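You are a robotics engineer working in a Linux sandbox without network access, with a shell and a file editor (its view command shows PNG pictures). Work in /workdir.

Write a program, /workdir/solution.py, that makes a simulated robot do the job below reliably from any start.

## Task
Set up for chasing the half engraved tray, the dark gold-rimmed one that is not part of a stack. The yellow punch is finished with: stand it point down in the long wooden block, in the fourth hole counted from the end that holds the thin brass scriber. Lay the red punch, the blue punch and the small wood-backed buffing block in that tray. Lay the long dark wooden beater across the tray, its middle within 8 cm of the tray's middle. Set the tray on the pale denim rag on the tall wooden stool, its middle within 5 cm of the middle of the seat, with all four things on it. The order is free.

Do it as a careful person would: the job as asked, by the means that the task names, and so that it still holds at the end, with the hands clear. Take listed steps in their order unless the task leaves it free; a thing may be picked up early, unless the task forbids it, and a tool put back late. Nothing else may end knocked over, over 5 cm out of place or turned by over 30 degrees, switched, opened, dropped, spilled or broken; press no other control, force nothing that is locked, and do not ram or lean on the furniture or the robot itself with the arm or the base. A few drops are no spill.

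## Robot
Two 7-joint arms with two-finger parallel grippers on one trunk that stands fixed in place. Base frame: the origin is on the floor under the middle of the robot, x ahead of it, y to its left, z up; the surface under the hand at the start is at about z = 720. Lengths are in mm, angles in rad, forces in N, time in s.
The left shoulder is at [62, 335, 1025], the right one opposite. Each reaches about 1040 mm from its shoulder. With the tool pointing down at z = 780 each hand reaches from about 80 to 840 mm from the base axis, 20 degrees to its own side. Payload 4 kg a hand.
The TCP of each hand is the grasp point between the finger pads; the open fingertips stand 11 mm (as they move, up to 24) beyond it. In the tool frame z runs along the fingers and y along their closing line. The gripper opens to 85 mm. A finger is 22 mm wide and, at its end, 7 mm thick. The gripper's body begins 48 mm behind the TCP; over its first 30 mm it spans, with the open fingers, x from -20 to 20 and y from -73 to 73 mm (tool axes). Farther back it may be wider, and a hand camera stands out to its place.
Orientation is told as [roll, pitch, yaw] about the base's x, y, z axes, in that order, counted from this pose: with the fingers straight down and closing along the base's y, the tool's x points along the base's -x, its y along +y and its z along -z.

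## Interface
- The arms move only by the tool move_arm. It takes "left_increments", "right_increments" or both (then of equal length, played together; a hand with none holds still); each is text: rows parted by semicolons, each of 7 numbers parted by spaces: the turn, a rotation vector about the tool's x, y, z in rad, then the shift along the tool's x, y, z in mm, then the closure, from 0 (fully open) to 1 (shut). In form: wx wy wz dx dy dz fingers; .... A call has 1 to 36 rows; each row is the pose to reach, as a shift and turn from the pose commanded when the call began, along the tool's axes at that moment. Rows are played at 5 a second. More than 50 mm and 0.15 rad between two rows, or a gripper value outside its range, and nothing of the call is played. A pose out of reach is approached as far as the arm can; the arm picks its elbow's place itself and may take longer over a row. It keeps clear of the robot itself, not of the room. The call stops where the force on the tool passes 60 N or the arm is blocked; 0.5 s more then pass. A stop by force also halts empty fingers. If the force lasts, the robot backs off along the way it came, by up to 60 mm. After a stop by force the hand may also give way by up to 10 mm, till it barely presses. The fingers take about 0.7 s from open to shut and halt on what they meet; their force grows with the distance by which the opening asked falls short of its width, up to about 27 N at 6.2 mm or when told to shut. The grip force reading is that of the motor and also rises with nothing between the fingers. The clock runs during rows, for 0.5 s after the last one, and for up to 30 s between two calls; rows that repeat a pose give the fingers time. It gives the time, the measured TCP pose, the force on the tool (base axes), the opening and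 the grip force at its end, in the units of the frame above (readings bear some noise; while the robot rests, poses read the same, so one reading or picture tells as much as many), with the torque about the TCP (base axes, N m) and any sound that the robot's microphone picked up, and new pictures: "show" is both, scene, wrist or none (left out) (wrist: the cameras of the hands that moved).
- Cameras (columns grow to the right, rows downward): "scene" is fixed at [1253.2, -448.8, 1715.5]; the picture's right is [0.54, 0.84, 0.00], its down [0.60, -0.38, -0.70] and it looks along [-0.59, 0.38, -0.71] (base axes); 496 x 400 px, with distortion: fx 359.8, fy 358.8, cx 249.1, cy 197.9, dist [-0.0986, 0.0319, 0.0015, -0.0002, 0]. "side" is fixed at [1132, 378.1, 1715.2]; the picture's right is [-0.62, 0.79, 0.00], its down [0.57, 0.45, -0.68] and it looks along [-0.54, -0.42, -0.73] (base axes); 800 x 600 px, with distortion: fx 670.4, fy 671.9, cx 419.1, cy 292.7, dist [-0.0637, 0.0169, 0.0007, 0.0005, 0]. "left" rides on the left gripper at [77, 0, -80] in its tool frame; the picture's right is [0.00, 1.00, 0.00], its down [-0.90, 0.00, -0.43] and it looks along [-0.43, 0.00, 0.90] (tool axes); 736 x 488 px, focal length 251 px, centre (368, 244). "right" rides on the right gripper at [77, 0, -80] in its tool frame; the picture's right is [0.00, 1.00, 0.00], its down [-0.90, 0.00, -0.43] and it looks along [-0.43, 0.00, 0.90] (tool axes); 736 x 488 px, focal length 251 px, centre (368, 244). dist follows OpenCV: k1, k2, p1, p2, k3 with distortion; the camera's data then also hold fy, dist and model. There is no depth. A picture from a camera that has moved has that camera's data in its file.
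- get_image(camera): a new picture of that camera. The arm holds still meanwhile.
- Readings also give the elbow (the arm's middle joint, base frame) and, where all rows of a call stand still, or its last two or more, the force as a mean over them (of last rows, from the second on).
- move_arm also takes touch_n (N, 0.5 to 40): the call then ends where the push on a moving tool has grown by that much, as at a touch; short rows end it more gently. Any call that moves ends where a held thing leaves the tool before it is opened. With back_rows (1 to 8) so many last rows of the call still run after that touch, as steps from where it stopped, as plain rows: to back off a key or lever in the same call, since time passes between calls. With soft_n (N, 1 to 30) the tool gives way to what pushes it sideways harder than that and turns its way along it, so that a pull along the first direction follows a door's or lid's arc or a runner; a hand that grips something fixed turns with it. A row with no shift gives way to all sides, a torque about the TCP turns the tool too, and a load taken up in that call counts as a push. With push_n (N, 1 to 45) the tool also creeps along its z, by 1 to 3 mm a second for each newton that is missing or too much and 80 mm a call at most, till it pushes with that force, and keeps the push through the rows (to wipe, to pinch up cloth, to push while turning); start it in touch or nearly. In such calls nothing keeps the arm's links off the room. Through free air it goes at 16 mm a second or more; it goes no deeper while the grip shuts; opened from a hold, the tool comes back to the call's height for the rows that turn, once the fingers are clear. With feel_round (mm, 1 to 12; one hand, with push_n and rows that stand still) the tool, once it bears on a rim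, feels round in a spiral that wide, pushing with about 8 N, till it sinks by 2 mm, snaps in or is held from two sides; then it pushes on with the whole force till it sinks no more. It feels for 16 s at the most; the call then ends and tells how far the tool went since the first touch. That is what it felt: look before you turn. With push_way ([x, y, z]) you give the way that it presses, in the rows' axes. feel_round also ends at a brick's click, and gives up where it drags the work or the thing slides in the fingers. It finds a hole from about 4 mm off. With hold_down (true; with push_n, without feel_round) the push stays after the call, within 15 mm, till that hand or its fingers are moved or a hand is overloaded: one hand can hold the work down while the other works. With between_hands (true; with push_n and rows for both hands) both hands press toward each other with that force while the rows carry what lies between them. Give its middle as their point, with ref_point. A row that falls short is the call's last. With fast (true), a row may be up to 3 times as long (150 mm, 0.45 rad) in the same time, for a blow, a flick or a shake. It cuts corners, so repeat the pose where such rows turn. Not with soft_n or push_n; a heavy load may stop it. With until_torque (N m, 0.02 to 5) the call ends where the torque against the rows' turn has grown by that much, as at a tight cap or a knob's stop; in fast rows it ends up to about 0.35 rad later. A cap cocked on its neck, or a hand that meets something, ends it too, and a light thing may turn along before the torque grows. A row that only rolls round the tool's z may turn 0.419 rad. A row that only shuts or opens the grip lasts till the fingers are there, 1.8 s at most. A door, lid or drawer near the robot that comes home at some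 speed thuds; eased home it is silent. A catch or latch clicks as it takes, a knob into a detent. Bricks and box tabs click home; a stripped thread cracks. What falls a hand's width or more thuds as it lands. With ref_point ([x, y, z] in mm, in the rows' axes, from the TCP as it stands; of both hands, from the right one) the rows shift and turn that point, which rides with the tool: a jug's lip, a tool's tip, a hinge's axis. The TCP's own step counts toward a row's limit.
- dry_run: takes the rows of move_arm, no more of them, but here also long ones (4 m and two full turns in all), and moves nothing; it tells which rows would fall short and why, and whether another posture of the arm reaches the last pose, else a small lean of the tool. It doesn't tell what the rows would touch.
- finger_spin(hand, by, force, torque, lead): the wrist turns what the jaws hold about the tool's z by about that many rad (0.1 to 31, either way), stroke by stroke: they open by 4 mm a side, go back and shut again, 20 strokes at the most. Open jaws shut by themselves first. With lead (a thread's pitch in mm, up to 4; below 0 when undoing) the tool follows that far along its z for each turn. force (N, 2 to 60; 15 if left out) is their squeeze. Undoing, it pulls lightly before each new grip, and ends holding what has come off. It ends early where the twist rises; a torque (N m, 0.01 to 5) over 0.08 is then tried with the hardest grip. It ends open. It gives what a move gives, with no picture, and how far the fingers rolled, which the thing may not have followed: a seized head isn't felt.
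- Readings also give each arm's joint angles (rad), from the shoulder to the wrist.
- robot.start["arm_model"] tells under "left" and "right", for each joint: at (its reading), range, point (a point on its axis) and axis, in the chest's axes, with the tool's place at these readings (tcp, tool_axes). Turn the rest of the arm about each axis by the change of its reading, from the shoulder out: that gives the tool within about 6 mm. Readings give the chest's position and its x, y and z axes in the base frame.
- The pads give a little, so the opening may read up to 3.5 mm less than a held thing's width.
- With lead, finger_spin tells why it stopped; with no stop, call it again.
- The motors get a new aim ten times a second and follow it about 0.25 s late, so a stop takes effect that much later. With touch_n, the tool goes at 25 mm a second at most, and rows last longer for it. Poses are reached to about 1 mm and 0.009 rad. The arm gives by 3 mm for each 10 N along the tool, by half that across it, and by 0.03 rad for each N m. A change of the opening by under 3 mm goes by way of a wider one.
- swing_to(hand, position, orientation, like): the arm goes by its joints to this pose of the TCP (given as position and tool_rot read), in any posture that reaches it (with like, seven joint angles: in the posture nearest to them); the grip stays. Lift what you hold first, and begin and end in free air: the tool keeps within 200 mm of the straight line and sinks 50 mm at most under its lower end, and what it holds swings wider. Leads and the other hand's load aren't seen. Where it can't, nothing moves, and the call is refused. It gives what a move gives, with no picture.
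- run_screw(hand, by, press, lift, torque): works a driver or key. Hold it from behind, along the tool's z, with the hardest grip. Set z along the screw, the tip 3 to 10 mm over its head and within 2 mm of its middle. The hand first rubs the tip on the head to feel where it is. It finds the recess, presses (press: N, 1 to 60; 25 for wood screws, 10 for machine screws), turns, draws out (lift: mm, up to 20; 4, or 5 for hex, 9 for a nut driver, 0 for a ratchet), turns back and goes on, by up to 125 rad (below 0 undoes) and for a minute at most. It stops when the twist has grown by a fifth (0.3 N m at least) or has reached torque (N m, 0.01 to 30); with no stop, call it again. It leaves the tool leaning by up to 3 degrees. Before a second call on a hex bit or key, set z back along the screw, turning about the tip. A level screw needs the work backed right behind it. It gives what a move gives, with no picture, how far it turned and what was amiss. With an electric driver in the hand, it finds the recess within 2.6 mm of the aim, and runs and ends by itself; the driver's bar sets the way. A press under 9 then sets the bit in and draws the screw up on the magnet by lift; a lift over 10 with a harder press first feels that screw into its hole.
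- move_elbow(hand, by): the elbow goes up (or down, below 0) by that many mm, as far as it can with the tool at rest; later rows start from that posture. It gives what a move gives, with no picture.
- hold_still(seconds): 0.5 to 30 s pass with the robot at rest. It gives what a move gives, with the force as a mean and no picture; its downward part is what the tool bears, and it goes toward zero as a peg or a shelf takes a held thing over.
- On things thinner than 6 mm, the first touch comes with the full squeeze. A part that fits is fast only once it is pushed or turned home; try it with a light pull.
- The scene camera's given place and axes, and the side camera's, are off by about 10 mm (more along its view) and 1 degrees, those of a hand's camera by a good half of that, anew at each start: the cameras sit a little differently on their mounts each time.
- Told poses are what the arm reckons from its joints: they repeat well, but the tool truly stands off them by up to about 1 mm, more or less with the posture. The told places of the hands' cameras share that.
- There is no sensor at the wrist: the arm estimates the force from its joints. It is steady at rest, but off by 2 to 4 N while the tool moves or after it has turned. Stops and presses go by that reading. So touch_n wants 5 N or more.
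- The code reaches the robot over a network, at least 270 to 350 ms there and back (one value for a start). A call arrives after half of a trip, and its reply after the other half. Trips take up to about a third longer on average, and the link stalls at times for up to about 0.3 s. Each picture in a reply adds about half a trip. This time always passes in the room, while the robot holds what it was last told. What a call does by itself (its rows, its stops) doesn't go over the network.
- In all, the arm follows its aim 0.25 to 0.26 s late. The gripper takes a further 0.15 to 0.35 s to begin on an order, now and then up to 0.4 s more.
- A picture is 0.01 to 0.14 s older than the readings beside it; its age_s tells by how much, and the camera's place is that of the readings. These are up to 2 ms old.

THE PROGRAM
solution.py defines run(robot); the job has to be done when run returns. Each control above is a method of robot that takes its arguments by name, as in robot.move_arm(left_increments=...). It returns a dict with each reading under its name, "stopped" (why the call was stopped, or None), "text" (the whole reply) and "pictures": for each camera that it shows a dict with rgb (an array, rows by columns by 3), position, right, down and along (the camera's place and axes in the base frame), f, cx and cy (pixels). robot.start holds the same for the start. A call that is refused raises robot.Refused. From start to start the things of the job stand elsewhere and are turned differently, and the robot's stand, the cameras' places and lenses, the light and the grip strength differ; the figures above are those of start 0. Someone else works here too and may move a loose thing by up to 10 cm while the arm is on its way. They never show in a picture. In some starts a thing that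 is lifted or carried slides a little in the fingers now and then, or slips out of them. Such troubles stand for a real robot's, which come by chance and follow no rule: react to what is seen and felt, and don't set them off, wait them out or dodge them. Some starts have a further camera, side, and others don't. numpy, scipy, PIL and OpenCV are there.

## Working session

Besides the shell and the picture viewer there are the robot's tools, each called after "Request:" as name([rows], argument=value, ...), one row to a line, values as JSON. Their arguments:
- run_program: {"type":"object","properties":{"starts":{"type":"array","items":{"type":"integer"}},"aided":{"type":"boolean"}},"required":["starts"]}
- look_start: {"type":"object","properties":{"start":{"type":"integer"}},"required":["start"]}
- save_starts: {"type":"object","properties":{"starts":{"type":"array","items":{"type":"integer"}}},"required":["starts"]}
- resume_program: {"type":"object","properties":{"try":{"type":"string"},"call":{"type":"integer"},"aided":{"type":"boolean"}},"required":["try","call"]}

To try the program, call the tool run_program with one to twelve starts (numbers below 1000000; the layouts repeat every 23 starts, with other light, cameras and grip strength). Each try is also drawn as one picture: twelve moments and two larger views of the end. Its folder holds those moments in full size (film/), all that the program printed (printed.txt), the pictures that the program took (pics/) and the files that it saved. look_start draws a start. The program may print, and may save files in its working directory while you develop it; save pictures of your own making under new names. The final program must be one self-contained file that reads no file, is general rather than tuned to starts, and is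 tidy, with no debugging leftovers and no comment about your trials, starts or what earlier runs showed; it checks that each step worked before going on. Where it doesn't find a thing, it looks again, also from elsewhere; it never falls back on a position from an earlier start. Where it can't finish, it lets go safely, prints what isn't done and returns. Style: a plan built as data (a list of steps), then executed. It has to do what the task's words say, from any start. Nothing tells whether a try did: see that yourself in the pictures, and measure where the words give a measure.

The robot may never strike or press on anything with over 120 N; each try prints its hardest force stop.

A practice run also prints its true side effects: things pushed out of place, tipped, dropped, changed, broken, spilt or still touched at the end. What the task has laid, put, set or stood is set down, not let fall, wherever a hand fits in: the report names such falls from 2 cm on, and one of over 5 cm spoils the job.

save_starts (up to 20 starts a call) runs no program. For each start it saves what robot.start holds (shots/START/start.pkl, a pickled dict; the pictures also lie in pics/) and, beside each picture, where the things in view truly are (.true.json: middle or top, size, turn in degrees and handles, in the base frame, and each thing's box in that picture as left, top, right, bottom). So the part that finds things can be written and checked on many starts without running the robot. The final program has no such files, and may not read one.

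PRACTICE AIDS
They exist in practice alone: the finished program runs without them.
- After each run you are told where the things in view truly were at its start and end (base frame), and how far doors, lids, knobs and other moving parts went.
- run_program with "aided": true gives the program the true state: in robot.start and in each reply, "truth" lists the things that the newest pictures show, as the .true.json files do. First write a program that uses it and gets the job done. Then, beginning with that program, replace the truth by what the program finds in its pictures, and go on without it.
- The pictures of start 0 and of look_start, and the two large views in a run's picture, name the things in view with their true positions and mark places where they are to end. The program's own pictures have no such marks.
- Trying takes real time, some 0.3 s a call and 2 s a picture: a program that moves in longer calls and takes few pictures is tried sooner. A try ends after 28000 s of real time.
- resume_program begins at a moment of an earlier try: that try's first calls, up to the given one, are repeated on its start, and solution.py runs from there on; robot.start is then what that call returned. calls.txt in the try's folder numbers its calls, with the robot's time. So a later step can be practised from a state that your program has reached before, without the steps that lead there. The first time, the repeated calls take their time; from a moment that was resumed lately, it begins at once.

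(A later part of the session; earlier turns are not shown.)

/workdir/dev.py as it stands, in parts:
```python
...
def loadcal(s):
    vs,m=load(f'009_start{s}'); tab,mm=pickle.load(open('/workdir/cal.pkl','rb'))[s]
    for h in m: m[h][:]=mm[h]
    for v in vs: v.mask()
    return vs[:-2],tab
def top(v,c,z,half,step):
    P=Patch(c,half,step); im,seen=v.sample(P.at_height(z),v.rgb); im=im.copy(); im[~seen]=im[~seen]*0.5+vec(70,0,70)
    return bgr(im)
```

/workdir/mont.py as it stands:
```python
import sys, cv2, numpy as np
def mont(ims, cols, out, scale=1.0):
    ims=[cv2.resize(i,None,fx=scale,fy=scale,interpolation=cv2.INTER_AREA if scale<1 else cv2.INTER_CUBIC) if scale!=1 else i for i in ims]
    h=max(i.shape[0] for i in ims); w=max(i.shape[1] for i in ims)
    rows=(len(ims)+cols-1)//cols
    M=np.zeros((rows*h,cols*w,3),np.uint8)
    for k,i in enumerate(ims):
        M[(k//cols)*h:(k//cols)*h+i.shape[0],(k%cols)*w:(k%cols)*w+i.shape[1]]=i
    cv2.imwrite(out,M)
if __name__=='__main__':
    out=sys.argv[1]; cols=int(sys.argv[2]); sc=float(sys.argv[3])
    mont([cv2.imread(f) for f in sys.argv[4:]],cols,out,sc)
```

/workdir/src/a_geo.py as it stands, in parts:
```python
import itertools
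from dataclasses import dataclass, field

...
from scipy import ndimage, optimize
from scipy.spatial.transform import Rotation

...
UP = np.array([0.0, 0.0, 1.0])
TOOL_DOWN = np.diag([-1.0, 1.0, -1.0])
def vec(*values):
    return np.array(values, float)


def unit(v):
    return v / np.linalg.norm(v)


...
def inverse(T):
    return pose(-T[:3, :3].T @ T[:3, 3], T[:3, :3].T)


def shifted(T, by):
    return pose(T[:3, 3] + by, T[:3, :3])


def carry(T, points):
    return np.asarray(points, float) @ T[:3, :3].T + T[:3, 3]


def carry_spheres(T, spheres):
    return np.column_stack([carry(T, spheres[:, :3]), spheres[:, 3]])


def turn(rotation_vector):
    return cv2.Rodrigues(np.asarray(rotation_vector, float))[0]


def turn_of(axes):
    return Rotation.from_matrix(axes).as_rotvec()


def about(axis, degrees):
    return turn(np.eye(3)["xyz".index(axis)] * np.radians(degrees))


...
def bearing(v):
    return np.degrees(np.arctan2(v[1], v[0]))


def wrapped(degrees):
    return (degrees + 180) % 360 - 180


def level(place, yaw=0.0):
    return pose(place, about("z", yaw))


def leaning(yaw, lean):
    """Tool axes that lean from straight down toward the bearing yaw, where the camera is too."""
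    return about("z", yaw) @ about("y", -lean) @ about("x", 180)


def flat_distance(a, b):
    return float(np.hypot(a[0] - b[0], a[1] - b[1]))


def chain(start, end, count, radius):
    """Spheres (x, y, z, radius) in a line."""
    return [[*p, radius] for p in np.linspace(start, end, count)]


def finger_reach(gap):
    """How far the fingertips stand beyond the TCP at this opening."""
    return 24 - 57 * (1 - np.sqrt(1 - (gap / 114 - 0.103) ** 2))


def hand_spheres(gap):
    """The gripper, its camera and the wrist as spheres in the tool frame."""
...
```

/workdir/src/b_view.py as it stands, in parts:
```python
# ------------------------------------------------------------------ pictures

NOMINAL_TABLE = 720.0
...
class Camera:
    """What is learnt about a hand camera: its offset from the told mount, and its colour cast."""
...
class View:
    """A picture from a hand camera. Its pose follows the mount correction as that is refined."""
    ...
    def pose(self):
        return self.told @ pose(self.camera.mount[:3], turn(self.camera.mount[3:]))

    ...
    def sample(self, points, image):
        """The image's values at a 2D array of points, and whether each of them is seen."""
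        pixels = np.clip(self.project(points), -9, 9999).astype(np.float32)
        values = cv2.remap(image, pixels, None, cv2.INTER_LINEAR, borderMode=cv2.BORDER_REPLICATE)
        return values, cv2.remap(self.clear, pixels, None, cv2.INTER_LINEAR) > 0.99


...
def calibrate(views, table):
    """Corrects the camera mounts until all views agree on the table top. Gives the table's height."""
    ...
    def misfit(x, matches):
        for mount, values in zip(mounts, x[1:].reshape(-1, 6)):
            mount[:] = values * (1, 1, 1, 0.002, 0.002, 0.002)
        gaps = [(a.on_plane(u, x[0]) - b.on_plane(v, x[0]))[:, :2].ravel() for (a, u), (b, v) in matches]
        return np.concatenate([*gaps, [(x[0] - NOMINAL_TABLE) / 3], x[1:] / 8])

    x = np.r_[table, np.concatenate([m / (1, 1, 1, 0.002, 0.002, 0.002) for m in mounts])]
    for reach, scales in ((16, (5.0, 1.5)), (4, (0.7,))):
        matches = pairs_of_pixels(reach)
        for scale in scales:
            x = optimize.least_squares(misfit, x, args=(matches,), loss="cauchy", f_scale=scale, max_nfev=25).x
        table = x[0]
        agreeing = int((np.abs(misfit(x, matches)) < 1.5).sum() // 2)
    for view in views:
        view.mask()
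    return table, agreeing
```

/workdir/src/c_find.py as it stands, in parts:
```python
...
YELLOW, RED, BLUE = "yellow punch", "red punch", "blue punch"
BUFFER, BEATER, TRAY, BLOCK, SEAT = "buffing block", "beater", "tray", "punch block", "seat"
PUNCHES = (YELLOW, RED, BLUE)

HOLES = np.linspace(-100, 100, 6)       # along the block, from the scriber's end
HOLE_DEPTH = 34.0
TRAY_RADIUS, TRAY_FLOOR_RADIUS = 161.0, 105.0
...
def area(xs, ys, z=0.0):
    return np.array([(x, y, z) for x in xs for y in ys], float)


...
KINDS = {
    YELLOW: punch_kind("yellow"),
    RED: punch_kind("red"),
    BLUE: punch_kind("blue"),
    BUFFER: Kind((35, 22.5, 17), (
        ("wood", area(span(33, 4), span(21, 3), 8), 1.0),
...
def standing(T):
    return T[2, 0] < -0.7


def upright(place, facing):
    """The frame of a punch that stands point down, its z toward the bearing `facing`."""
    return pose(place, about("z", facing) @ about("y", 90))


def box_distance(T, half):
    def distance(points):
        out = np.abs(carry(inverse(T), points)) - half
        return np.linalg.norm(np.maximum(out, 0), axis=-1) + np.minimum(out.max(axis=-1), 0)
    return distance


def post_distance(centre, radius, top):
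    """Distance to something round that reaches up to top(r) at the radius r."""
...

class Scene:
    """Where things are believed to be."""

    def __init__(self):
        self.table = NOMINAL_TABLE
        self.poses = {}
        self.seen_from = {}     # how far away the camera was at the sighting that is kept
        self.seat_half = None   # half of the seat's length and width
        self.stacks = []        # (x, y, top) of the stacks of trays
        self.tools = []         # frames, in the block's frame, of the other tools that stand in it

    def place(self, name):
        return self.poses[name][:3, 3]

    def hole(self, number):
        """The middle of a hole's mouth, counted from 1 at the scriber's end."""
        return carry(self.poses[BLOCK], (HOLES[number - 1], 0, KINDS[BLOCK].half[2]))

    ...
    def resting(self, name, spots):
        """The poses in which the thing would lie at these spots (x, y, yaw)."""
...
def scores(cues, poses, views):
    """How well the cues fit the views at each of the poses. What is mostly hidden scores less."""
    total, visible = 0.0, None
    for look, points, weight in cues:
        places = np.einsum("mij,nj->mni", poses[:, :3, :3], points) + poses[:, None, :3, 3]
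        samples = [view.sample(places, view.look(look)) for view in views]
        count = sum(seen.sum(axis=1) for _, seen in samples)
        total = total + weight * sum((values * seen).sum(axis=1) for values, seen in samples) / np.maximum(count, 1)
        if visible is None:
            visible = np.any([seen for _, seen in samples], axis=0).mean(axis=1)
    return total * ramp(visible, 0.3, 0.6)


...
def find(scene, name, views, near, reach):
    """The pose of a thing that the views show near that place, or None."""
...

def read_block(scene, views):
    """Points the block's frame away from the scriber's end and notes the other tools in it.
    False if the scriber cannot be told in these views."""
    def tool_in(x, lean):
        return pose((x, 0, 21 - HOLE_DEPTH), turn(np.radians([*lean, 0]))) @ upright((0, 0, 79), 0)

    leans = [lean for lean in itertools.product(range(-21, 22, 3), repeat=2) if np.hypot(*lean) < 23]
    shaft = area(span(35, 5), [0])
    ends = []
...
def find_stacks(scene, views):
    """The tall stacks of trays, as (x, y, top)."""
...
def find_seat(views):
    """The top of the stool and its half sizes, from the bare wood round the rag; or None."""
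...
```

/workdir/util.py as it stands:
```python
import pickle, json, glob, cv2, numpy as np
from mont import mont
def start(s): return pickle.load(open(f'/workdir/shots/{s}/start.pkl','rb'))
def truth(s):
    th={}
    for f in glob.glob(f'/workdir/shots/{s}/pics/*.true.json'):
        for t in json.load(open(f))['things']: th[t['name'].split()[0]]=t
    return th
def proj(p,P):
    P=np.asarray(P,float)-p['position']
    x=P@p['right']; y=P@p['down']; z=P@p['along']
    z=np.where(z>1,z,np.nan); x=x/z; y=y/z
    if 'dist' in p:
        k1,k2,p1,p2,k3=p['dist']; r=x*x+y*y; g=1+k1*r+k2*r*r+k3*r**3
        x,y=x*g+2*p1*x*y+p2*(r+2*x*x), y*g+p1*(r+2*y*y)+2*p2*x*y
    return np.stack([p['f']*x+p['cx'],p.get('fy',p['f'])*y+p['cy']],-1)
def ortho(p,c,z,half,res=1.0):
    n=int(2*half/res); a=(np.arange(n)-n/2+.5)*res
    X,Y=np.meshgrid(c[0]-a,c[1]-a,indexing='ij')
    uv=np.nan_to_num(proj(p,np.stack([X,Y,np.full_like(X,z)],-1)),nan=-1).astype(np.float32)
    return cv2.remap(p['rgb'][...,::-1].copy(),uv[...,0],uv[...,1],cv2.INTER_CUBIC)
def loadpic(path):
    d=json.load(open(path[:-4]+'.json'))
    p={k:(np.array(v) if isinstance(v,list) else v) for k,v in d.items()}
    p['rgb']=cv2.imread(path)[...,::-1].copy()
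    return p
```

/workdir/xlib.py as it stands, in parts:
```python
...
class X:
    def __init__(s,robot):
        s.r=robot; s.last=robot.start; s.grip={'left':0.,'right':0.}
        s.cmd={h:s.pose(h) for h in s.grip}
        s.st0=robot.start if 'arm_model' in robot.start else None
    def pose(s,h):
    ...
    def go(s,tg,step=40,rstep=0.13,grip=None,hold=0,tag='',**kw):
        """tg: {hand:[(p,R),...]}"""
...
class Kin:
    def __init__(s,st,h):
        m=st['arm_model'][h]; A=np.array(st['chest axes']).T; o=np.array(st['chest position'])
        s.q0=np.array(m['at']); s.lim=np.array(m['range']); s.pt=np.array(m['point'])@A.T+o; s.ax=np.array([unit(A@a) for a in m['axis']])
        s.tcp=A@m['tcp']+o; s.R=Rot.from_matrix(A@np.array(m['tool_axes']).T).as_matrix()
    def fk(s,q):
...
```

```bash
cd /workdir; python -c "
from dev import *
vs,tab=loadcal(0)
print(tab,[v.name for v in vs])
a=top(vs[7],(502,-100),737,(70,40),0.25); b=top(vs[9],(342,120),726,(70,40),0.25); c=top(vs[8],(530,220),762,(70,110),0.25)
cv2.imwrite('v/a.png',np.hstack([a,b,c]))
"
```

```text
719.9966642511255 ['000_left', '000_right', '001_left', '001_right', '002_left', '004_left', '005_left', '008_left', '009_left', '011_left', '012_right']
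```

View /workdir/v/a.png

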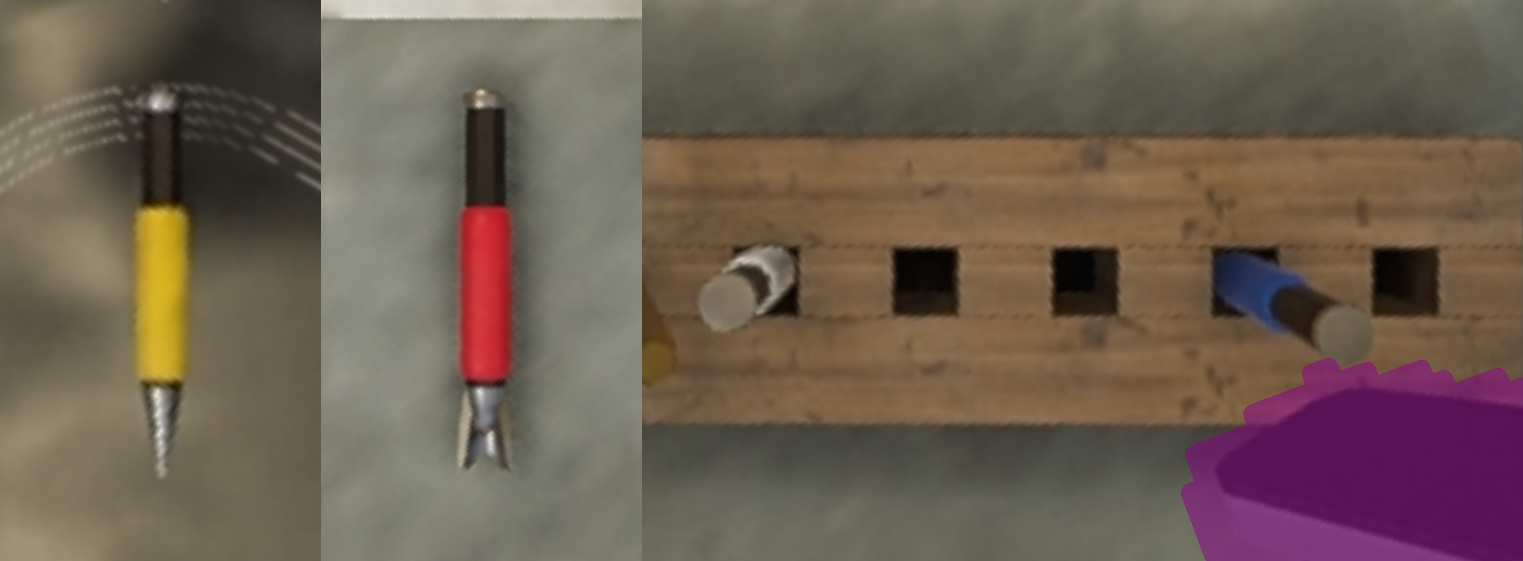

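```bash
cd /workdir; cat > src/d_body.py <<'EOF'
# ------------------------------------------------------------------ the robot

HANDS = ("left", "right")
OPEN, SHUT = 85.0, 0.0
ROWS_PER_CALL = 24
TURN_PER_MM = 0.003     # a row may turn by this many rad for each mm of its pace

ROBOT_FRAME = {
    "pole": post_distance(vec(60, 0), 35, lambda r: 1600),
    "crossbar": box_distance(pose((50, 0, 700)), (120, 450, 45)),
}


class Setback(Exception):
    """Something did not go as meant. The step can be tried again after a new look."""


class Arm:
    """A model of one arm: what it reaches, and where its links go."""

    def __init__(self, start, hand):
        model, chest = start["arm_model"][hand], pose(start["chest position"], np.transpose(start["chest axes"]))
        self.zero, self.limits = vec(*model["at"]), np.array(model["range"]) + (0.05, -0.05)
        self.limits[3, 0] = 0.35    # the elbow is never quite straight
        self.points = carry(chest, model["point"])
        self.axes = np.array([unit(chest[:3, :3] @ axis) for axis in model["axis"]])
        self.tool = chest @ pose(model["tcp"], Rotation.from_matrix(np.transpose(model["tool_axes"])).as_matrix())
        self.shoulder = self.points[1]

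    def forward(self, angles):
        """The tool's pose, and a point on each joint's axis with the axis itself."""
        R, shift, points, axes = np.eye(3), np.zeros(3), [], []
        for point, axis, change in zip(self.points, self.axes, angles - self.zero):
            points.append(R @ point + shift)
            axes.append(R @ axis)
            R = R @ turn(axis * change)
            shift = points[-1] - R @ point
        return pose(shift, R) @ self.tool, np.array(points), np.array(axes)

    def follow(self, goal, angles):
        """The joint angles that bring the tool to goal with the least motion, and whether they do."""
        for _ in range(12):
            T, points, axes = self.forward(angles)
            error = np.r_[(goal[:3, 3] - T[:3, 3]) / 300, turn_of(goal[:3, :3] @ T[:3, :3].T)]
            if error @ error < 0.004 ** 2:
                return angles, True
            J = np.vstack([np.cross(axes, T[:3, 3] - points).T / 300, axes.T])
            change = J.T @ np.linalg.solve(J @ J.T + 0.002 * np.eye(6), error)
            angles = angles + change * min(1, 0.4 / np.abs(change).max())
        return angles, False

    def excess(self, angles):
        """How far the joints go beyond their limits."""
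        return max((self.limits[:, 0] - angles).max(), (angles - self.limits[:, 1]).max(), 0)

    def spans(self, T):
        """Whether the wrist is neither too near the shoulder nor too far from it for this pose."""
        return 255 < np.linalg.norm(carry(T, (0, 0, -310)) - self.shoulder) < 725

    def links(self, angles):
        """Spheres along the upper arm and the forearm."""
        shoulder, elbow, wrist = self.forward(angles)[1][[1, 3, 5]]
        return np.array(chain(shoulder, elbow, 7, 55) + chain(elbow, wrist, 6, 52)[1:])


@dataclass
class Load:
    """What a hand holds."""
    name: str
    grip: "Grip"
    origin: np.ndarray  # the pose it was taken from
    riders: dict        # poses, in its frame, of the things that lie on it


class Body:
    """The robot's latest readings, and the calls that move it."""

    def __init__(self, robot):
        self.robot, self.readings = robot, robot.start
        self.arms = {hand: Arm(robot.start, hand) for hand in HANDS}
        self.cameras = {hand: Camera() for hand in HANDS}
        self.openings = dict.fromkeys(HANDS, OPEN)
        self.loads = {}

    def tool(self, hand):
        axes = Rotation.from_euler("xyz", self.readings[f"{hand}_tool_rot"]).as_matrix() @ TOOL_DOWN
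        return pose(self.readings[f"{hand}_position"], axes)

    def angles(self, hand):
        return vec(*self.readings[f"{hand}_joint angles"])

    def gap(self, hand):
        return self.readings[f"{hand}_finger_gap"]

    def outline(self, hand):
        """The hand and its load as spheres in the tool frame."""
        return self.loads[hand].grip.holding() if hand in self.loads else hand_spheres(self.gap(hand))

    def spheres(self, hand):
        return np.vstack([carry_spheres(self.tool(hand), self.outline(hand)), self.arms[hand].links(self.angles(hand))])

    def view(self, hand, picture=None):
        picture = picture or self.robot.get_image(camera=hand)["pictures"][hand]
        return View(picture, self.cameras[hand], np.vstack([self.spheres(h) for h in HANDS]))

    def play(self, hand, path, **options):
        """Moves the tool through the poses, one a row. True if it was stopped on the way."""
        closure = 1 - self.openings[hand] / OPEN
        for first in range(0, len(path), ROWS_PER_CALL):
            steps = inverse(self.tool(hand)) @ path[first:first + ROWS_PER_CALL]
            rows = ";".join(" ".join(f"{v:.4f}" for v in (*turn_of(T[:3, :3]), *T[:3, 3], closure)) for T in steps)
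            try:
                self.readings = self.robot.move_arm(**{f"{hand}_increments": rows}, **options)
            except self.robot.Refused as refusal:
                raise Setback(f"a move was refused: {refusal}")
            if hand in self.loads and not self.loads[hand].grip.fills(self.gap(hand)):
                raise Setback(f"the {self.loads[hand].name} is no longer in the fingers")
            if self.readings["stopped"]:
                return True
            if not alike(self.tool(hand), path[first:first + ROWS_PER_CALL][-1], 22, 6):
                raise Setback(f"the {hand} hand fell short of its aim")
        return False

    def line(self, hand, goal, pace, **options):
        """Moves the tool straight to goal, by pace mm a row. True if it was stopped on the way."""
        return self.play(hand, straight(self.tool(hand), goal, pace), **options)

    def fingers(self, hand, opening):
        self.openings[hand] = opening
        self.play(hand, self.tool(hand)[None])


# ------------------------------------------------------------------ foreseeing motions

RISES = (0, 70, 160, 280)
SIDESTEPS = ((0, 0, 0), (70, 0, 0), (0, -70, 0), (0, 70, 0), (-70, 0, 0), (150, 0, 0))
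NO_TURN = (np.zeros(3), np.zeros(3))


def alike(A, B, distance, degrees):
    return (np.linalg.norm(A[:3, 3] - B[:3, 3]) < distance
            and np.linalg.norm(turn_of(A[:3, :3].T @ B[:3, :3])) < np.radians(degrees))


def sweep(start, place, turning, pace):
    """Poses from start along a line to place. turning is two rotation vectors, applied last one first."""
    way, angle = place - start[:3, 3], sum(map(np.linalg.norm, turning))
    count = int(max(np.linalg.norm(way), angle / TURN_PER_MM) / pace) + 1
    done = np.linspace(0, 1, count + 1)[1:, None]
    outer, inner = (Rotation.from_rotvec(done * vector).as_matrix() for vector in turning)
    poses = np.tile(np.eye(4), (count, 1, 1))
    poses[:, :3, :3], poses[:, :3, 3] = outer @ inner @ start[:3, :3], start[:3, 3] + done * way
    return poses


def straight(A, B, pace):
    return sweep(A, B[:3, 3], (turn_of(B[:3, :3] @ A[:3, :3].T), np.zeros(3)), pace)


def turnings(A, B, keep_level):
    """Ways to turn the pose A into B, the short way round first: about the vertical, or rolling the tool."""
    whole = B[:3, :3] @ A[:3, :3].T
    *vector, scalar = Rotation.from_matrix(whole).as_quat()
    for long_way in (0, 1):
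        for axis in [UP] if keep_level else [UP, A[:3, 2]]:
            angle = np.radians(wrapped(np.degrees(2 * np.arctan2(axis @ vector, scalar))))
            twist = axis * (angle - long_way * np.copysign(2 * np.pi, angle))
            if axis is UP:
                yield twist, turn_of(turn(-twist) @ whole)
            else:
                yield turn_of(whole @ turn(-twist)), twist


def ways(A, B, turning, pace):
    """Paths from A to B: the straight one, then over ever higher and wider detours."""
    yield sweep(A, B[:3, 3], turning, pace)
    for aside, rise in itertools.product(SIDESTEPS, RISES):
        top = max(A[2, 3], B[2, 3]) + rise
        up = sweep(A, vec(*A[:2, 3], top) + aside, NO_TURN, pace)
        across = sweep(up[-1], vec(*B[:2, 3], top) + aside, turning, pace)
        yield np.concatenate([up, across, sweep(across[-1], B[:3, 3], NO_TURN, pace)])


class Planner:
    """Tries out one arm's motions among the obstacles, without moving."""

    def __init__(self, arm, obstacles):
        self.arm, self.obstacles = arm, obstacles

    def clearances(self, poses, outline):
        """For each obstacle, how near it comes at each pose to the spheres that ride with the tool."""
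        centres = np.einsum("mij,nj->mni", poses[:, :3, :3], outline[:, :3]) + poses[:, None, :3, 3]
        return {name: (distance(centres) - outline[:, 3]).min(axis=1) for name, distance in self.obstacles.items()}

    def roomy(self, path, outline, room, touching):
        """Whether the spheres keep that much room along the path, but for the obstacles they may touch."""
        return all(near.min() > (-2.5 if name in touching else room) for name, near in self.clearances(path, outline).items())

    def trace(self, path, angles):
        """The joint angles at the path's end, or None if the arm cannot follow it freely."""
        allowed, links = self.arm.excess(angles) + 1e-6, []
        for T in path:
            before = angles
            angles, reached = self.arm.follow(T, angles)
            if not reached or self.arm.excess(angles) > allowed or np.abs(angles - before).max() > 0.45:
                return None
            links.append(self.arm.links(angles)[2:])
        links = np.concatenate(links)
        return angles if all((distance(links[:, :3]) > links[:, 3] + 10).all() for distance in self.obstacles.values()) else None

    def airy(self, A, path, outline, room):
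        """Whether the path gains that much room as it leaves A, and keeps it until it nears its end."""
        poses = np.concatenate([A[None], path])
        gone = np.r_[0, np.cumsum(np.linalg.norm(np.diff(poses[:, :2, 3], axis=0), axis=1))]
        for name, near in self.clearances(poses, outline).items():
            ends = np.minimum(near[0] + 0.2 * gone, near[-1] + 0.2 * (gone[-1] - gone))
            if (near < np.minimum(ends - 2, room + 60 * (name == "table"))).any():
                return False
        return True

    def route(self, A, B, angles, outline, pace, keep_level=False):
        """A free path from A to B with the joint angles at its end, or None."""
        if not self.arm.spans(B):
            return None
        for turning in turnings(A, B, keep_level):
            rough = angles
            for T in sweep(A, B[:3, 3], turning, 100):
                rough, reached = self.arm.follow(T, rough)
            if not reached or self.arm.excess(rough) > 0.1:
                continue
            for room in (30, 12):
                free = (path for path in ways(A, B, turning, pace)
                        if all(map(self.arm.spans, path[3:])) and self.airy(A, path, outline, room))
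                for path in itertools.islice(free, 5):
                    end = self.trace(path, angles)
                    if end is not None:
                        return path, end
        return None


EOF
cat > src/e_goals.py <<'EOF'
# ------------------------------------------------------------------ grips

FINGER_HALF_WIDTH = 11.0
WRIST_ROOM = vec(360, 320, 0)   # where the left wrist has room while the fingers pinch the tray's rim


@dataclass(frozen=True)
class Grip:
    name: str
    tool: np.ndarray    # the tool's pose in the thing's frame
    width: float        # of the thing between the pads
    opening: float      # of the fingers before and after

    def holding(self):
        """The closed hand and the thing in it, as spheres in the tool frame."""
        return np.vstack([hand_spheres(self.width), carry_spheres(inverse(self.tool), KINDS[self.name].body)])

    def fills(self, gap):
        return 0.4 * self.width < gap < self.width + 12


def top_grip(name, yaw, lean, along=0.0, above=1.0):
    """Fingers that straddle the thing at `along`, their lowest corner `above` its underside."""
    length, width, thickness = KINDS[name].half
    width, axes = 2 * (length if yaw % 180 else width), leaning(yaw, lean)
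    tips = vec(along, 0, above - thickness + FINGER_HALF_WIDTH * abs(np.sin(np.radians(lean))))
    tips[:2] += min(thickness, 10) * axes[:2, 2]
    return Grip(name, pose(tips - finger_reach(width) * axes[:, 2], axes), width, min(width + 24, OPEN))


def grips(name, T, aim):
    """The ways to take a thing that is at the pose T and is to end like the pose aim, best first."""
    if name == TRAY:
        return [Grip(TRAY, pose((152, 0, 12), leaning(180, 53) @ about("z", 90)), 3.5, 22)]
    if name in PUNCHES and (standing(T) or standing(aim)):
        return [top_grip(name, 180, -lean, along=-10, above=-4 if standing(T) else 1) for lean in (18, 26, 12)]
    if name in PUNCHES:
        return [top_grip(name, yaw, lean) for lean in (0, 15, -15, 30, 50) for yaw in (0, 180)]
    if name == BUFFER:
        return [top_grip(name, yaw, lean, above=6) for lean in (0, -15, 15, -28, 28, 50) for yaw in (0, 90)]
    return [top_grip(name, 0, lean, above=3) for lean in (0, 20, 45, 52, 58)]


def pinch_side(scene):
    """The bearing, from the tray's middle, at which its rim is best pinched."""
    return bearing(WRIST_ROOM - scene.place(TRAY))


def fanned(middle, step, count):
    """Values that spread out to both sides of the middle one."""
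    return [middle + step * k for k in sorted(range(-count, count + 1), key=abs)]


def rolled(T):
    """The frames of a standing punch, all round its own axis."""
    facing = upright((0, 0, 0), 0)[:3, :3]
    tilt = turn(np.cross(-UP, T[:3, 0]))
    return [pose(T[:3, 3], tilt @ about("z", yaw) @ facing) for yaw in fanned(135, 15, 11)]


def frames(scene, name):
    """The frames that describe a thing's pose equally well."""
    T = scene.poses[name]
    if name == TRAY:
        return [level(T[:3, 3], yaw) for yaw in fanned(pinch_side(scene), 6, 15)]
    if name in PUNCHES:
        return rolled(T) if standing(T) else [T]
    return [T, T @ level((0, 0, 0), 180)]


# ------------------------------------------------------------------ goals
# A goal gives the poses that would meet it, best first, and tells whether the scene meets it.

def lies_in_tray(scene, name):
    if name not in scene.poses or TRAY not in scene.poses or standing(scene.poses[name]):
        return False
    place, tray = scene.place(name), scene.place(TRAY)
    return flat_distance(place, tray) < TRAY_FLOOR_RADIUS + 15 and abs(place[2] - tray[2]) < 25


@dataclass(frozen=True)
class InTray:
    """The load is least on the pinched rim with the things near it, and punches that point at it do not roll."""
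    ideal: tuple    # toward the pinched rim and across, from the tray's middle
    support, words = TRAY, "lie in the tray"

    def aims(self, scene, name):
        side, half = pinch_side(scene), KINDS[name].half[:2]
        spots = [xy for xy in area(fanned(self.ideal[0], 14, 8), fanned(self.ideal[1], 12, 12))
                 if np.hypot(*(np.abs(xy[:2]) + half)) < TRAY_FLOOR_RADIUS + 3]
        spots.sort(key=lambda xy: flat_distance(xy, self.ideal))
        places = carry(level(scene.place(TRAY), side), spots)
        return scene.resting(name, np.array([(x, y, side + yaw) for x, y, _ in places for yaw in (0, 180)]))

    def met(self, scene, name):
        return lies_in_tray(scene, name)


@dataclass(frozen=True)
class InHole:
    number: int
    support, words = BLOCK, "stand point down in its hole"

    def aims(self, scene, name):
        return rolled(upright(scene.hole(self.number) + (KINDS[name].half[0] - HOLE_DEPTH) * UP, 0))

    def met(self, scene, name):
        return standing(scene.poses[name]) and flat_distance(scene.place(name), scene.hole(self.number)) < 15


@dataclass(frozen=True)
class OnSeat:
    within: float
    support, words = SEAT, "stand on the middle of the seat"

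    def aims(self, scene, name):
        middle = scene.place(SEAT) + KINDS[name].half[2] * UP
        return [level(middle, yaw) for yaw in fanned(bearing(WRIST_ROOM - middle) - 10, 10, 5)]

    def met(self, scene, name):
        place, seat = scene.place(name), scene.place(SEAT)
        return place[2] > seat[2] and flat_distance(place, seat) < self.within


@dataclass(frozen=True)
class AcrossTray:
    within: float
    support, words = TRAY, "lie across the tray"

    def aims(self, scene, name):
        tray = scene.place(TRAY)
        middle = tray + (KINDS[TRAY].half[2] + KINDS[name].half[2]) * UP
        ahead = bearing(tray - WRIST_ROOM)
        return [level(middle, yaw) @ pose((0, aside, 0)) for yaw in fanned(ahead, 15, 12) for aside in fanned(0, 15, 3)]

    def met(self, scene, name):
        T, tray = scene.poses[name], scene.place(TRAY)
        ends = carry(T, [(side * KINDS[name].half[0], 0, 0) for side in (-1, 1)])
        return (flat_distance(T[:3, 3], tray) < self.within and T[2, 3] > tray[2]
                and max(flat_distance(end, tray) for end in ends) > TRAY_RADIUS)


@dataclass(frozen=True)
class Aside:
    """A free place on the table, between the arms, from which a thing can be taken anew."""
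    support = None

    def aims(self, scene, name):
        places = area(fanned(scene.bare[0], 40, 1), fanned(scene.bare[1], 40, 1))
        return scene.resting(name, np.array([(x, y, yaw) for x, y, _ in places for yaw in (-45, 135, -20, 160, -70, 110)]))


@dataclass(frozen=True)
class Back:
    """The place that a thing was taken from."""
    origin: np.ndarray
    support = None

    def aims(self, scene, name):
        return [self.origin]


EOF
cat > src/f_work.py <<'EOF'
# ------------------------------------------------------------------ looking and handling

CAMERA_PLACE, CAMERA_AXIS = vec(77, 0, -80), unit(vec(-0.43, 0, 0.9))     # in the tool frame
TABLE_MIDDLE, TABLE_REACH = vec(560, 0, NOMINAL_TABLE), vec(380, 750)
PARKED = {"left": vec(330, 430, 1150), "right": vec(330, -430, 1150)}

# Places high above everything from which the bench is surveyed: hand, place, yaw and lean of the tool.
OUTLOOKS = [
    ("right", (380, -420, 1130), 90, 20),
    ("left", (400, 230, 1200), -90, 20),
    ("left", (540, 300, 1300), -10, 50),
    ("left", (600, 40, 1300), 15, 50),
]
FURTHER_OUTLOOKS = [
    ("left", (400, 420, 1250), 20, 30),
    ("left", (520, 480, 1320), 30, 55),
    ("right", (450, -560, 1200), -30, 25),
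    ("right", (560, -250, 1320), 10, 55),
    ("right", (450, -100, 1200), 40, 25),
]

ROOMS = (10, 5, 2)      # the clearances asked for beside a thing, tried in this order
LEAD_IN, HOVER, LIFT, ABOVE = 45.0, 90.0, 70.0, (110.0, 60.0)
GUARD_N, TOUCH_N = 9, 6


def entry(grasp):
    return grasp @ pose((0, 0, -LEAD_IN))


def hover(grasp):
    return shifted(entry(grasp), HOVER * UP)


def way_out(grasp):
    """The path of the open hand from a grasp to its hover."""
    return np.concatenate([grasp[None], straight(grasp, entry(grasp), 12), straight(entry(grasp), hover(grasp), 25)])


def pace_with(name):
    return {None: 40, TRAY: 18, BEATER: 25}.get(name, 32)


def other(hand):
    return HANDS[1 - HANDS.index(hand)]


class Mover:
    """Moves the hands through free air."""

    def __init__(self, robot):
        self.body, self.scene = Body(robot), Scene()

    def planner(self, hand, without=(), alone=False):
        """A planner for the hand; alone, it counts on the other arm making way."""
        obstacles = {name: distance for name, distance in self.scene.obstacles().items() if name not in without}
        if not alone:
            obstacles["other arm"] = spheres_distance(self.body.spheres(other(hand)))
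        return Planner(self.body.arms[hand], obstacles | ROBOT_FRAME)

    def route(self, hand, goals):
        """The path of the empty hand to the first of the goals that it can get to, or None."""
        planner, start, outline = self.planner(hand), self.body.tool(hand), hand_spheres(OPEN)
        for goal in goals:
            if planner.arm.spans(goal) and planner.roomy(goal[None], outline, 35, ()):
                found = planner.route(start, goal, self.body.angles(hand), outline, pace_with(None))
                if found:
                    return found[0]
        return None

    def travel(self, hand, path):
        if path is None:
            raise Setback(f"the {hand} hand finds no free way")
        if self.body.play(hand, path):
            raise Setback(f"the {hand} hand was stopped on its way: {self.body.readings['stopped']}")

    def park(self, hand):
        if hand not in self.body.loads and np.linalg.norm(self.body.tool(hand)[:3, 3] - PARKED[hand]) > 70:
            self.travel(hand, self.route(hand, [pose(PARKED[hand], leaning(yaw, 0)) for yaw in fanned(0, 45, 3)]))

    def free_hands(self, place):
        """The empty hands, the one on that place's side first."""
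        return [hand for hand in (HANDS if place[1] > -200 else HANDS[::-1]) if hand not in self.body.loads]


class Looker(Mover):
    """Keeps the scene up to date."""

    def outlook(self, hand, place, yaw, lean):
        if place[1] * PARKED[hand][1] < 1e4 * 4:
            self.park(other(hand))
        self.travel(hand, self.route(hand, [pose(vec(*place) + rise * UP, leaning(yaw, lean)) for rise in (0, 60)]))
        return self.body.view(hand)

    def look(self, place, distance=320, turned=0):
        """A view of a place from above, as steep as a free hand can manage."""
        for hand in self.free_hands(place):
            self.park(other(hand))
            outward, goals = bearing(place - self.body.arms[hand].shoulder), []
            for lean, farther, yaw in itertools.product((25, 42, 58), (0, 70), fanned(outward + turned, 30, 5)):
                axes = leaning(yaw, lean)
                goals.append(pose(place - axes @ (CAMERA_PLACE + (distance + farther) * CAMERA_AXIS), axes))
            path = self.route(hand, goals)
            if path is not None:
                self.body.openings[hand] = OPEN
                self.travel(hand, path)
                return self.body.view(hand)
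        raise Setback("no hand can get a view of the place")

    def spot(self, name, views, near, reach):
        """Finds a thing in the views and notes its pose. If it is not there, its old pose is in doubt."""
        scene = self.scene
        T, old = find(scene, name, views, near, reach), scene.poses.get(name)
        if T is None:
            scene.doubtful.add(name)
            return False
        scene.doubtful.discard(name)
        if name == BLOCK:
            if old is not None and old[:3, 0] @ T[:3, 0] < 0:
                T = T @ level((0, 0, 0), 180)
            scene.block_read &= old is not None and alike(old, T, 15, 10)
        scene.poses[name] = T
        return True

    def refresh(self, view, sought=()):
        """Finds anew the sought things, and whatever else ought to be in plain view."""
        for name in THINGS:
            if name in self.scene.poses and (name in sought or in_plain_view(self.scene, name, view)):
                self.spot(name, [view], self.scene.place(name), 130)

    def search(self, name):
        """Makes sure of a thing's pose: looks where it was last, from several sides, then everywhere."""
        if self.scene.knows(name):
            return
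        if name in self.scene.poses:
            near = self.scene.place(name)
            for distance, turned, reach in ((320, 0, 150), (400, -80, 300), (400, 80, 300)):
                view = self.look(near, distance, turned)
                self.refresh(view)
                if self.spot(name, [view], near, reach):
                    return
        for outlook in OUTLOOKS + FURTHER_OUTLOOKS:
            if outlook[0] not in self.body.loads and self.spot(name, [self.outlook(*outlook)], TABLE_MIDDLE, TABLE_REACH):
                return
        raise Setback(f"the {name} is nowhere to be seen")

    def study_block(self):
        """Looks closely at the block, to tell its ends apart and see what stands in it."""
        scene, views = self.scene, []
        for turned in (-50, 0, -100, 50):
            self.search(BLOCK)
            views.append(self.look(scene.place(BLOCK), 290, turned))
            self.refresh(views[-1], [BLOCK])
            for name in PUNCHES:
                if not scene.knows(name):
                    self.spot(name, views[-1:], scene.place(BLOCK), 150)
            scene.block_read = scene.knows(BLOCK) and read_block(scene, views[-2:])
            if scene.block_read:
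                return views
        raise Setback("the scriber's end of the block cannot be told")

    def note_seat(self, views):
        found = find_seat(views)
        if found:
            self.scene.poses[SEAT], self.scene.seat_half = found
        return bool(found)

    def survey(self):
        """Calibrates the hand cameras on the table top and finds the furniture and the things."""
        scene, body = self.scene, self.body
        views = [body.view(hand, body.robot.start["pictures"][hand]) for hand in HANDS]
        views += [self.outlook(*outlook) for outlook in OUTLOOKS]
        scene.table = calibrate(views, scene.table)
        scene.stacks = find_stacks(scene, views)
        for outlook in FURTHER_OUTLOOKS:
            if self.note_seat(views[::-1]):
                break
            views.append(self.outlook(*outlook))
        for name in THINGS:
            self.spot(name, views[:4], TABLE_MIDDLE, TABLE_REACH)
        if SEAT in scene.poses:
            views.append(self.look(scene.place(SEAT), 380))
        views += self.study_block()
        scene.table = calibrate(views, scene.table)
        self.note_seat(views[::-1])
        self.refresh(views[-1], [BLOCK])
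        self.search(TRAY)
        scene.bare = scene.place(TRAY)


class Worker(Looker):
    """Takes things and puts them down."""

    def touchable(self, name, T):
        """What the thing rests on, or stands in, at the pose T."""
        below = carry(T, KINDS[name].body[:, :3]) - 4 * UP
        obstacles = self.scene.obstacles()
        return [support for support in ("table", TRAY, BLOCK, SEAT) if support != name and support in obstacles
                and (obstacles[support](below) - KINDS[name].body[:, 3]).min() < (2 if support != BLOCK else -4)]

    def fits(self, planner, grip, T, room):
        """Whether the hand, open and closed, has room at the thing's pose T and on its way from there."""
        grasp, touching = T @ grip.tool, self.touchable(grip.name, T)
        if not (planner.arm.spans(grasp) and planner.arm.spans(entry(grasp))):
            return False
        return planner.roomy(np.array([shifted(T, 4 * UP) for T in way_out(grasp)[:6]]), hand_spheres(grip.opening), room, touching)

    def plan_bringing(self, planner, grip, start, angles, aims, room):
        """The first aim that the held thing can be brought to, with the path to a pose above it; or None."""
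        thing = carry_spheres(inverse(grip.tool), KINDS[grip.name].body)
        fitting = (aim for aim in aims if self.fits(planner, grip, aim, room)
                   and (standing(aim) or planner.roomy((aim @ grip.tool)[None], thing, room, self.touchable(grip.name, aim))))
        for aim in itertools.islice(fitting, 6):
            grasp = aim @ grip.tool
            for height in ABOVE:
                above = shifted(grasp, height * UP)
                found = planner.route(start, above, angles, grip.holding(), pace_with(grip.name), grip.name not in PUNCHES)
                if found and planner.trace(np.concatenate([straight(above, grasp, 40), way_out(grasp)[2:6:3]]), found[1]) is not None:
                    return aim, found[0]
        return None

    def plan_taking(self, name, goal):
        """A hand, a frame of the thing and a grip that serve the goal, with the path to the hover; or None."""
        scene, body = self.scene, self.body
        aims, carried = goal.aims(scene, name), [name, *scene.riders(name)]
        options = [(hand, T, grip) for hand in self.free_hands(scene.place(name))
                   for grip in grips(name, scene.poses[name], aims[0]) for T in frames(scene, name)]
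        at_hand = [(hand, T, grip) for hand, T, grip in options if alike(body.tool(hand), hover(T @ grip.tool), 20, 8)]
        for room, (hand, T, grip) in [*itertools.product(ROOMS[:2], at_hand), *itertools.product(ROOMS, options)]:
            around, grasp = self.planner(hand, carried, alone=True), T @ grip.tool
            if not self.fits(around, grip, T, room) or not any(around.arm.spans(aim @ grip.tool) for aim in aims):
                continue
            found = self.planner(hand, alone=True).route(body.tool(hand), hover(grasp), body.angles(hand), hand_spheres(OPEN), pace_with(None))
            lifted = shifted(grasp, LIFT * UP)
            angles = found and around.trace(np.concatenate([way_out(grasp)[::-2], straight(grasp, lifted, 40)]), found[1])
            if angles is not None and self.plan_bringing(around, grip, lifted, angles, aims, room):
                return hand, T, grip, found[0]
        return None

    def lower(self, hand, goal, beyond):
        """Lowers the tool toward goal, and a little beyond, until it touches. Gives its height over goal."""
        body = self.body
        if body.tool(hand)[2, 3] < goal[2, 3] + 12 or not body.line(hand, shifted(goal, 8 * UP), 5, touch_n=GUARD_N):
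            body.line(hand, shifted(goal, -beyond * UP), 2, touch_n=TOUCH_N)
        return body.tool(hand)[2, 3] - goal[2, 3]

    def withdraw(self, hand, opening):
        """Opens the fingers and takes the hand away from what is between them."""
        body = self.body
        body.fingers(hand, opening)
        grasp = body.tool(hand)
        body.line(hand, entry(grasp), 10)
        if body.arms[hand].spans(hover(grasp)):
            body.line(hand, hover(grasp), 25)

    def close_on(self, hand, T, grip):
        """Brings the open fingers round the thing and shuts them. False if they did not get it."""
        body, grasp = self.body, T @ grip.tool
        if body.line(hand, entry(grasp), 20):
            return False
        if grip.name in PUNCHES and not standing(T):
            # The pads reach a lying punch's middle only just above the ground, so that is felt for.
            if body.line(hand, shifted(grasp, 9 * UP), 5, touch_n=GUARD_N) or self.lower(hand, grasp, 10) > 5:
                return False
            body.line(hand, shifted(body.tool(hand), 2.3 * UP), 5)
        elif body.line(hand, grasp, 5, touch_n=GUARD_N) and not alike(body.tool(hand), grasp, 6, 5):
            return False
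        body.fingers(hand, SHUT)
        return abs(body.gap(hand) - grip.width) < min(6, 0.7 * grip.width)

    def take(self, name, goal):
        """Picks the thing up in a way that serves the goal. Gives the hand, or None if there is no such way."""
        scene, body = self.scene, self.body
        plan = self.plan_taking(name, goal)
        if plan is None:
            return None
        hand, T, grip, path = plan
        self.park(other(hand))
        body.openings[hand] = grip.opening
        self.travel(hand, path)
        self.refresh(body.view(hand), [name])
        plan = scene.knows(name) and self.plan_taking(name, goal)
        if not plan or plan[0] != hand or not alike(body.tool(hand), hover(plan[1] @ plan[2].tool), 20, 8):
            raise Setback(f"the {name} is not where it was seen before")
        hand, T, grip, _ = plan
        if not self.close_on(hand, T, grip):
            scene.doubtful.add(name)
            self.withdraw(hand, grip.opening)
            raise Setback(f"the fingers did not get the {name}")
        body.loads[hand] = Load(name, grip, T, {rider: inverse(T) @ scene.poses.pop(rider) for rider in scene.riders(name)})
        del scene.poses[name]
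        body.line(hand, shifted(body.tool(hand), LIFT * UP), pace_with(name) / 3)
        return hand

    def unload(self, hand, T):
        """Notes that the hand's load has gone to the pose T, which a look has yet to confirm."""
        load = self.body.loads.pop(hand)
        for name, relative in {load.name: np.eye(4), **load.riders}.items():
            self.scene.poses[name] = T @ relative
            self.scene.doubtful.add(name)

    def carry_to(self, hand, goal):
        """Brings the load above an aim of the goal, confirmed by a picture from there. Gives that aim."""
        scene, body, grip = self.scene, self.body, self.body.loads[hand].grip
        for arrived in range(4):
            aims, start = goal.aims(scene, grip.name), body.tool(hand)
            below = [aim for aim in aims if alike(start, pose((*(aim @ grip.tool)[:2, 3], start[2, 3]), (aim @ grip.tool)[:3, :3]), 8, 5)]
            plans = (self.plan_bringing(self.planner(hand), grip, start, body.angles(hand), some, room)
                     for some, room in [(below, ROOMS[1]), *itertools.product([aims], ROOMS)])
            aim, path = next(filter(None, plans), (None, None))
            self.travel(hand, path)
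            if goal.support in (None, SEAT) or (arrived and alike(start, path[-1], 15, 8)):
                return aim
            self.refresh(body.view(hand), [goal.support])
            self.search(goal.support)
        raise Setback(f"the place for the {grip.name} keeps changing")

    def set_down(self, hand, aim):
        """Lowers the load until it rests. False if it did not come to rest at about the aim's height."""
        grasp = aim @ self.body.loads[hand].grip.tool
        height = self.lower(hand, grasp, 16)
        if height > 6:      # an end that hangs low touches first
            height = self.lower(hand, grasp, 16)
        return -14 < height < 16

    def insert(self, hand, aim):
        """Lowers the held punch into the hole, feeling for it to both sides. False if it does not go in."""
        body, grasp = self.body, aim @ self.body.loads[hand].grip.tool
        for along, across in ((0, 0), (5, 0), (-5, 0), (0, 4), (0, -4), (10, 0), (-10, 0), (16, 0), (-16, 0)):
            trial = shifted(grasp, aim[:3, :3] @ (0, across, along))
            body.line(hand, shifted(trial, (HOLE_DEPTH + 14) * UP), 10, touch_n=GUARD_N)
            body.line(hand, shifted(trial, -4 * UP), 2.5, touch_n=TOUCH_N)
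            if body.tool(hand)[2, 3] - grasp[2, 3] < 16:
                return True
            body.line(hand, pose((*body.tool(hand)[:2, 3], grasp[2, 3] + HOLE_DEPTH + 14), grasp[:3, :3]), 10)
        return False

    def put(self, hand, goal):
        body, grip = self.body, self.body.loads[hand].grip
        aim = self.carry_to(hand, goal)
        if not (self.insert if standing(aim) else self.set_down)(hand, aim):
            body.line(hand, shifted(body.tool(hand), 50 * UP), 8)
            raise Setback(f"the {grip.name} did not come to rest where it should")
        self.unload(hand, aim)
        self.withdraw(hand, grip.opening)

    def empty_hands(self):
        """Notes what has slipped from the fingers, and sets down what they still hold."""
        scene, body = self.scene, self.body
        for hand, load in list(body.loads.items()):
            for goal in (Back(load.origin), Aside()):
                if hand in body.loads and load.grip.fills(body.gap(hand)):
                    with contextlib.suppress(Setback):
                        self.put(hand, goal)
            if hand in body.loads:
                T = body.tool(hand) @ inverse(load.grip.tool)
                T = scene.resting(load.name, vec(*T[:2, 3], bearing(T[:3, 0]))[None])[0]
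                self.unload(hand, T)
                if load.grip.fills(body.gap(hand)):
                    self.lower(hand, pose((*body.tool(hand)[:2, 3], scene.table), body.tool(hand)[:3, :3]), 0)
                    self.withdraw(hand, load.grip.opening)

    def perform(self, name, goal):
        """Brings one thing to its goal, by way of a free place if no grip serves both ends, and checks it."""
        scene = self.scene
        self.search(goal.support)
        self.search(name)
        if not scene.block_read:
            self.study_block()
        if goal.met(scene, name):
            return
        for stage in (goal, Aside()):
            hand = self.take(name, stage)
            if hand:
                self.put(hand, stage)
                self.refresh(self.look(scene.place(name), 380 if name in (TRAY, BEATER) else 300), [name])
                return
        scene.doubtful.add(name)
        raise Setback(f"no hand can bring the {name} to its place")


# ------------------------------------------------------------------ the job

# The blue punch leaves the block first, to make room for the fingers at the fourth hole. The beater
# is laid on last, because a pinch on the rim cannot bear its weight as well.
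PLAN = [
    (BLUE, InTray(ideal=(45, -42))),
    (YELLOW, InHole(number=4)),
    (RED, InTray(ideal=(52, 0))),
    (BUFFER, InTray(ideal=(27, 62))),
    (TRAY, OnSeat(within=35)),
    (BEATER, AcrossTray(within=60)),
]
ATTEMPTS = 8


def undone(scene):
    return [(name, goal) for name, goal in PLAN
            if not (scene.knows(name) and scene.knows(goal.support) and goal.met(scene, name))]


def attempt(worker, action, *arguments):
    """Runs an action. After a setback it says why and empties the hands."""
    try:
        action(*arguments)
        return True
    except Setback as setback:
        print(f"Setback: {setback}.")
        with contextlib.suppress(Setback):
            worker.empty_hands()
        return False


def run(robot):
    worker, attempts = Worker(robot), collections.Counter()
    if any(attempt(worker, worker.survey) for _ in range(2)):
        while steps := [(name, goal) for name, goal in undone(worker.scene) if attempts[name] < ATTEMPTS]:
            attempts[steps[0][0]] += 1
            attempt(worker, worker.perform, *steps[0])
    for hand in HANDS:
        attempt(worker, worker.park, hand)
    for name, goal in undone(worker.scene):
        print(f"Not done: the {name} was not seen to {goal.words}.")
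    if not undone(worker.scene):
        print("Done.")
EOF
python - <<'EOF'
import re
p='/workdir/src/a_geo.py'; s=open(p).read()
s=s.replace("import itertools\n","import collections\nimport contextlib\nimport itertools\n")
s=s.replace("from scipy.spatial.transform","from scipy.spatial import cKDTree\nfrom scipy.spatial.transform")
s=s.replace('''    return Rotation.from_matrix(axes).as_rotvec()''','''    return Rotation.from_matrix(axes).as_rotvec()''')
open(p,'w').write(s)
p='/workdir/src/b_view.py'; s=open(p).read()
s=s.replace('''        table = x[0]
        agreeing = int((np.abs(misfit(x, matches)) < 1.5).sum() // 2)
''','''        table = x[0]
        misfit(x, matches)
''').replace("return table, agreeing","return table")
open(p,'w').write(s)
p='/workdir/src/c_find.py'; s=open(p).read()
s=s.replace("PUNCHES = (YELLOW, RED, BLUE)\n","PUNCHES = (YELLOW, RED, BLUE)\nTHINGS = (TRAY, BLOCK, *PUNCHES, BUFFER, BEATER)    # what others rest on comes first\n")
s=s.replace('''class Scene:''','''def spheres_distance(balls):
    tree = cKDTree(balls[:, :3])

    def distance(points):
        gaps, nearest = tree.query(points, k=3)
        return (gaps - balls[nearest, 3]).min(axis=-1)
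    return distance


class Scene:''')
s=s.replace("        self.seen_from = {}     # how far away the camera was at the sighting that is kept\n","        self.doubtful = set()   # things whose pose a look has yet to confirm\n        self.block_read = False # whether the block's frame is known to point away from the scriber\n        self.bare = None        # a place on the table that is free once the tray has left it\n")
s=s.replace('''    def place(self, name):
        return self.poses[name][:3, 3]
''','''    def knows(self, name):
        return name in self.poses and name not in self.doubtful

    def place(self, name):
        return self.poses[name][:3, 3]

    def riders(self, name):
        """The things that go along when this one is lifted."""
        return [other for other in (*PUNCHES, BUFFER, BEATER) if name == TRAY and other in self.poses
                and flat_distance(self.place(other), self.place(TRAY)) < TRAY_RADIUS - 15]
''')
s=s.replace('''def read_block(''','''def in_plain_view(scene, name, view):
    """Whether a thing, where it is believed to be, would be near and all but unhidden in the view."""
    marks = carry(scene.poses[name], KINDS[name].cues[0][1][::3])
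    if np.linalg.norm(scene.place(name) - view.place) > 470:
        return False
    seen = view.sample(marks[None], view.grey)[1][0]
    if standing(scene.poses[name]):
        return seen.all()
    sight_lines = marks + np.linspace(0.04, 1, 40)[:, None, None] * (view.place - marks)
    for other, distance in scene.obstacles().items():
        if other != name:
            seen &= distance(sight_lines).min(axis=0) > 0
    return seen.mean() > 0.8


def read_block(''')
open(p,'w').write(s)
EOF
cat src/[a-f]_*.py > /tmp/all.py; python -c "exec(open('/tmp/all.py').read())"
```

```text
(no output)
```

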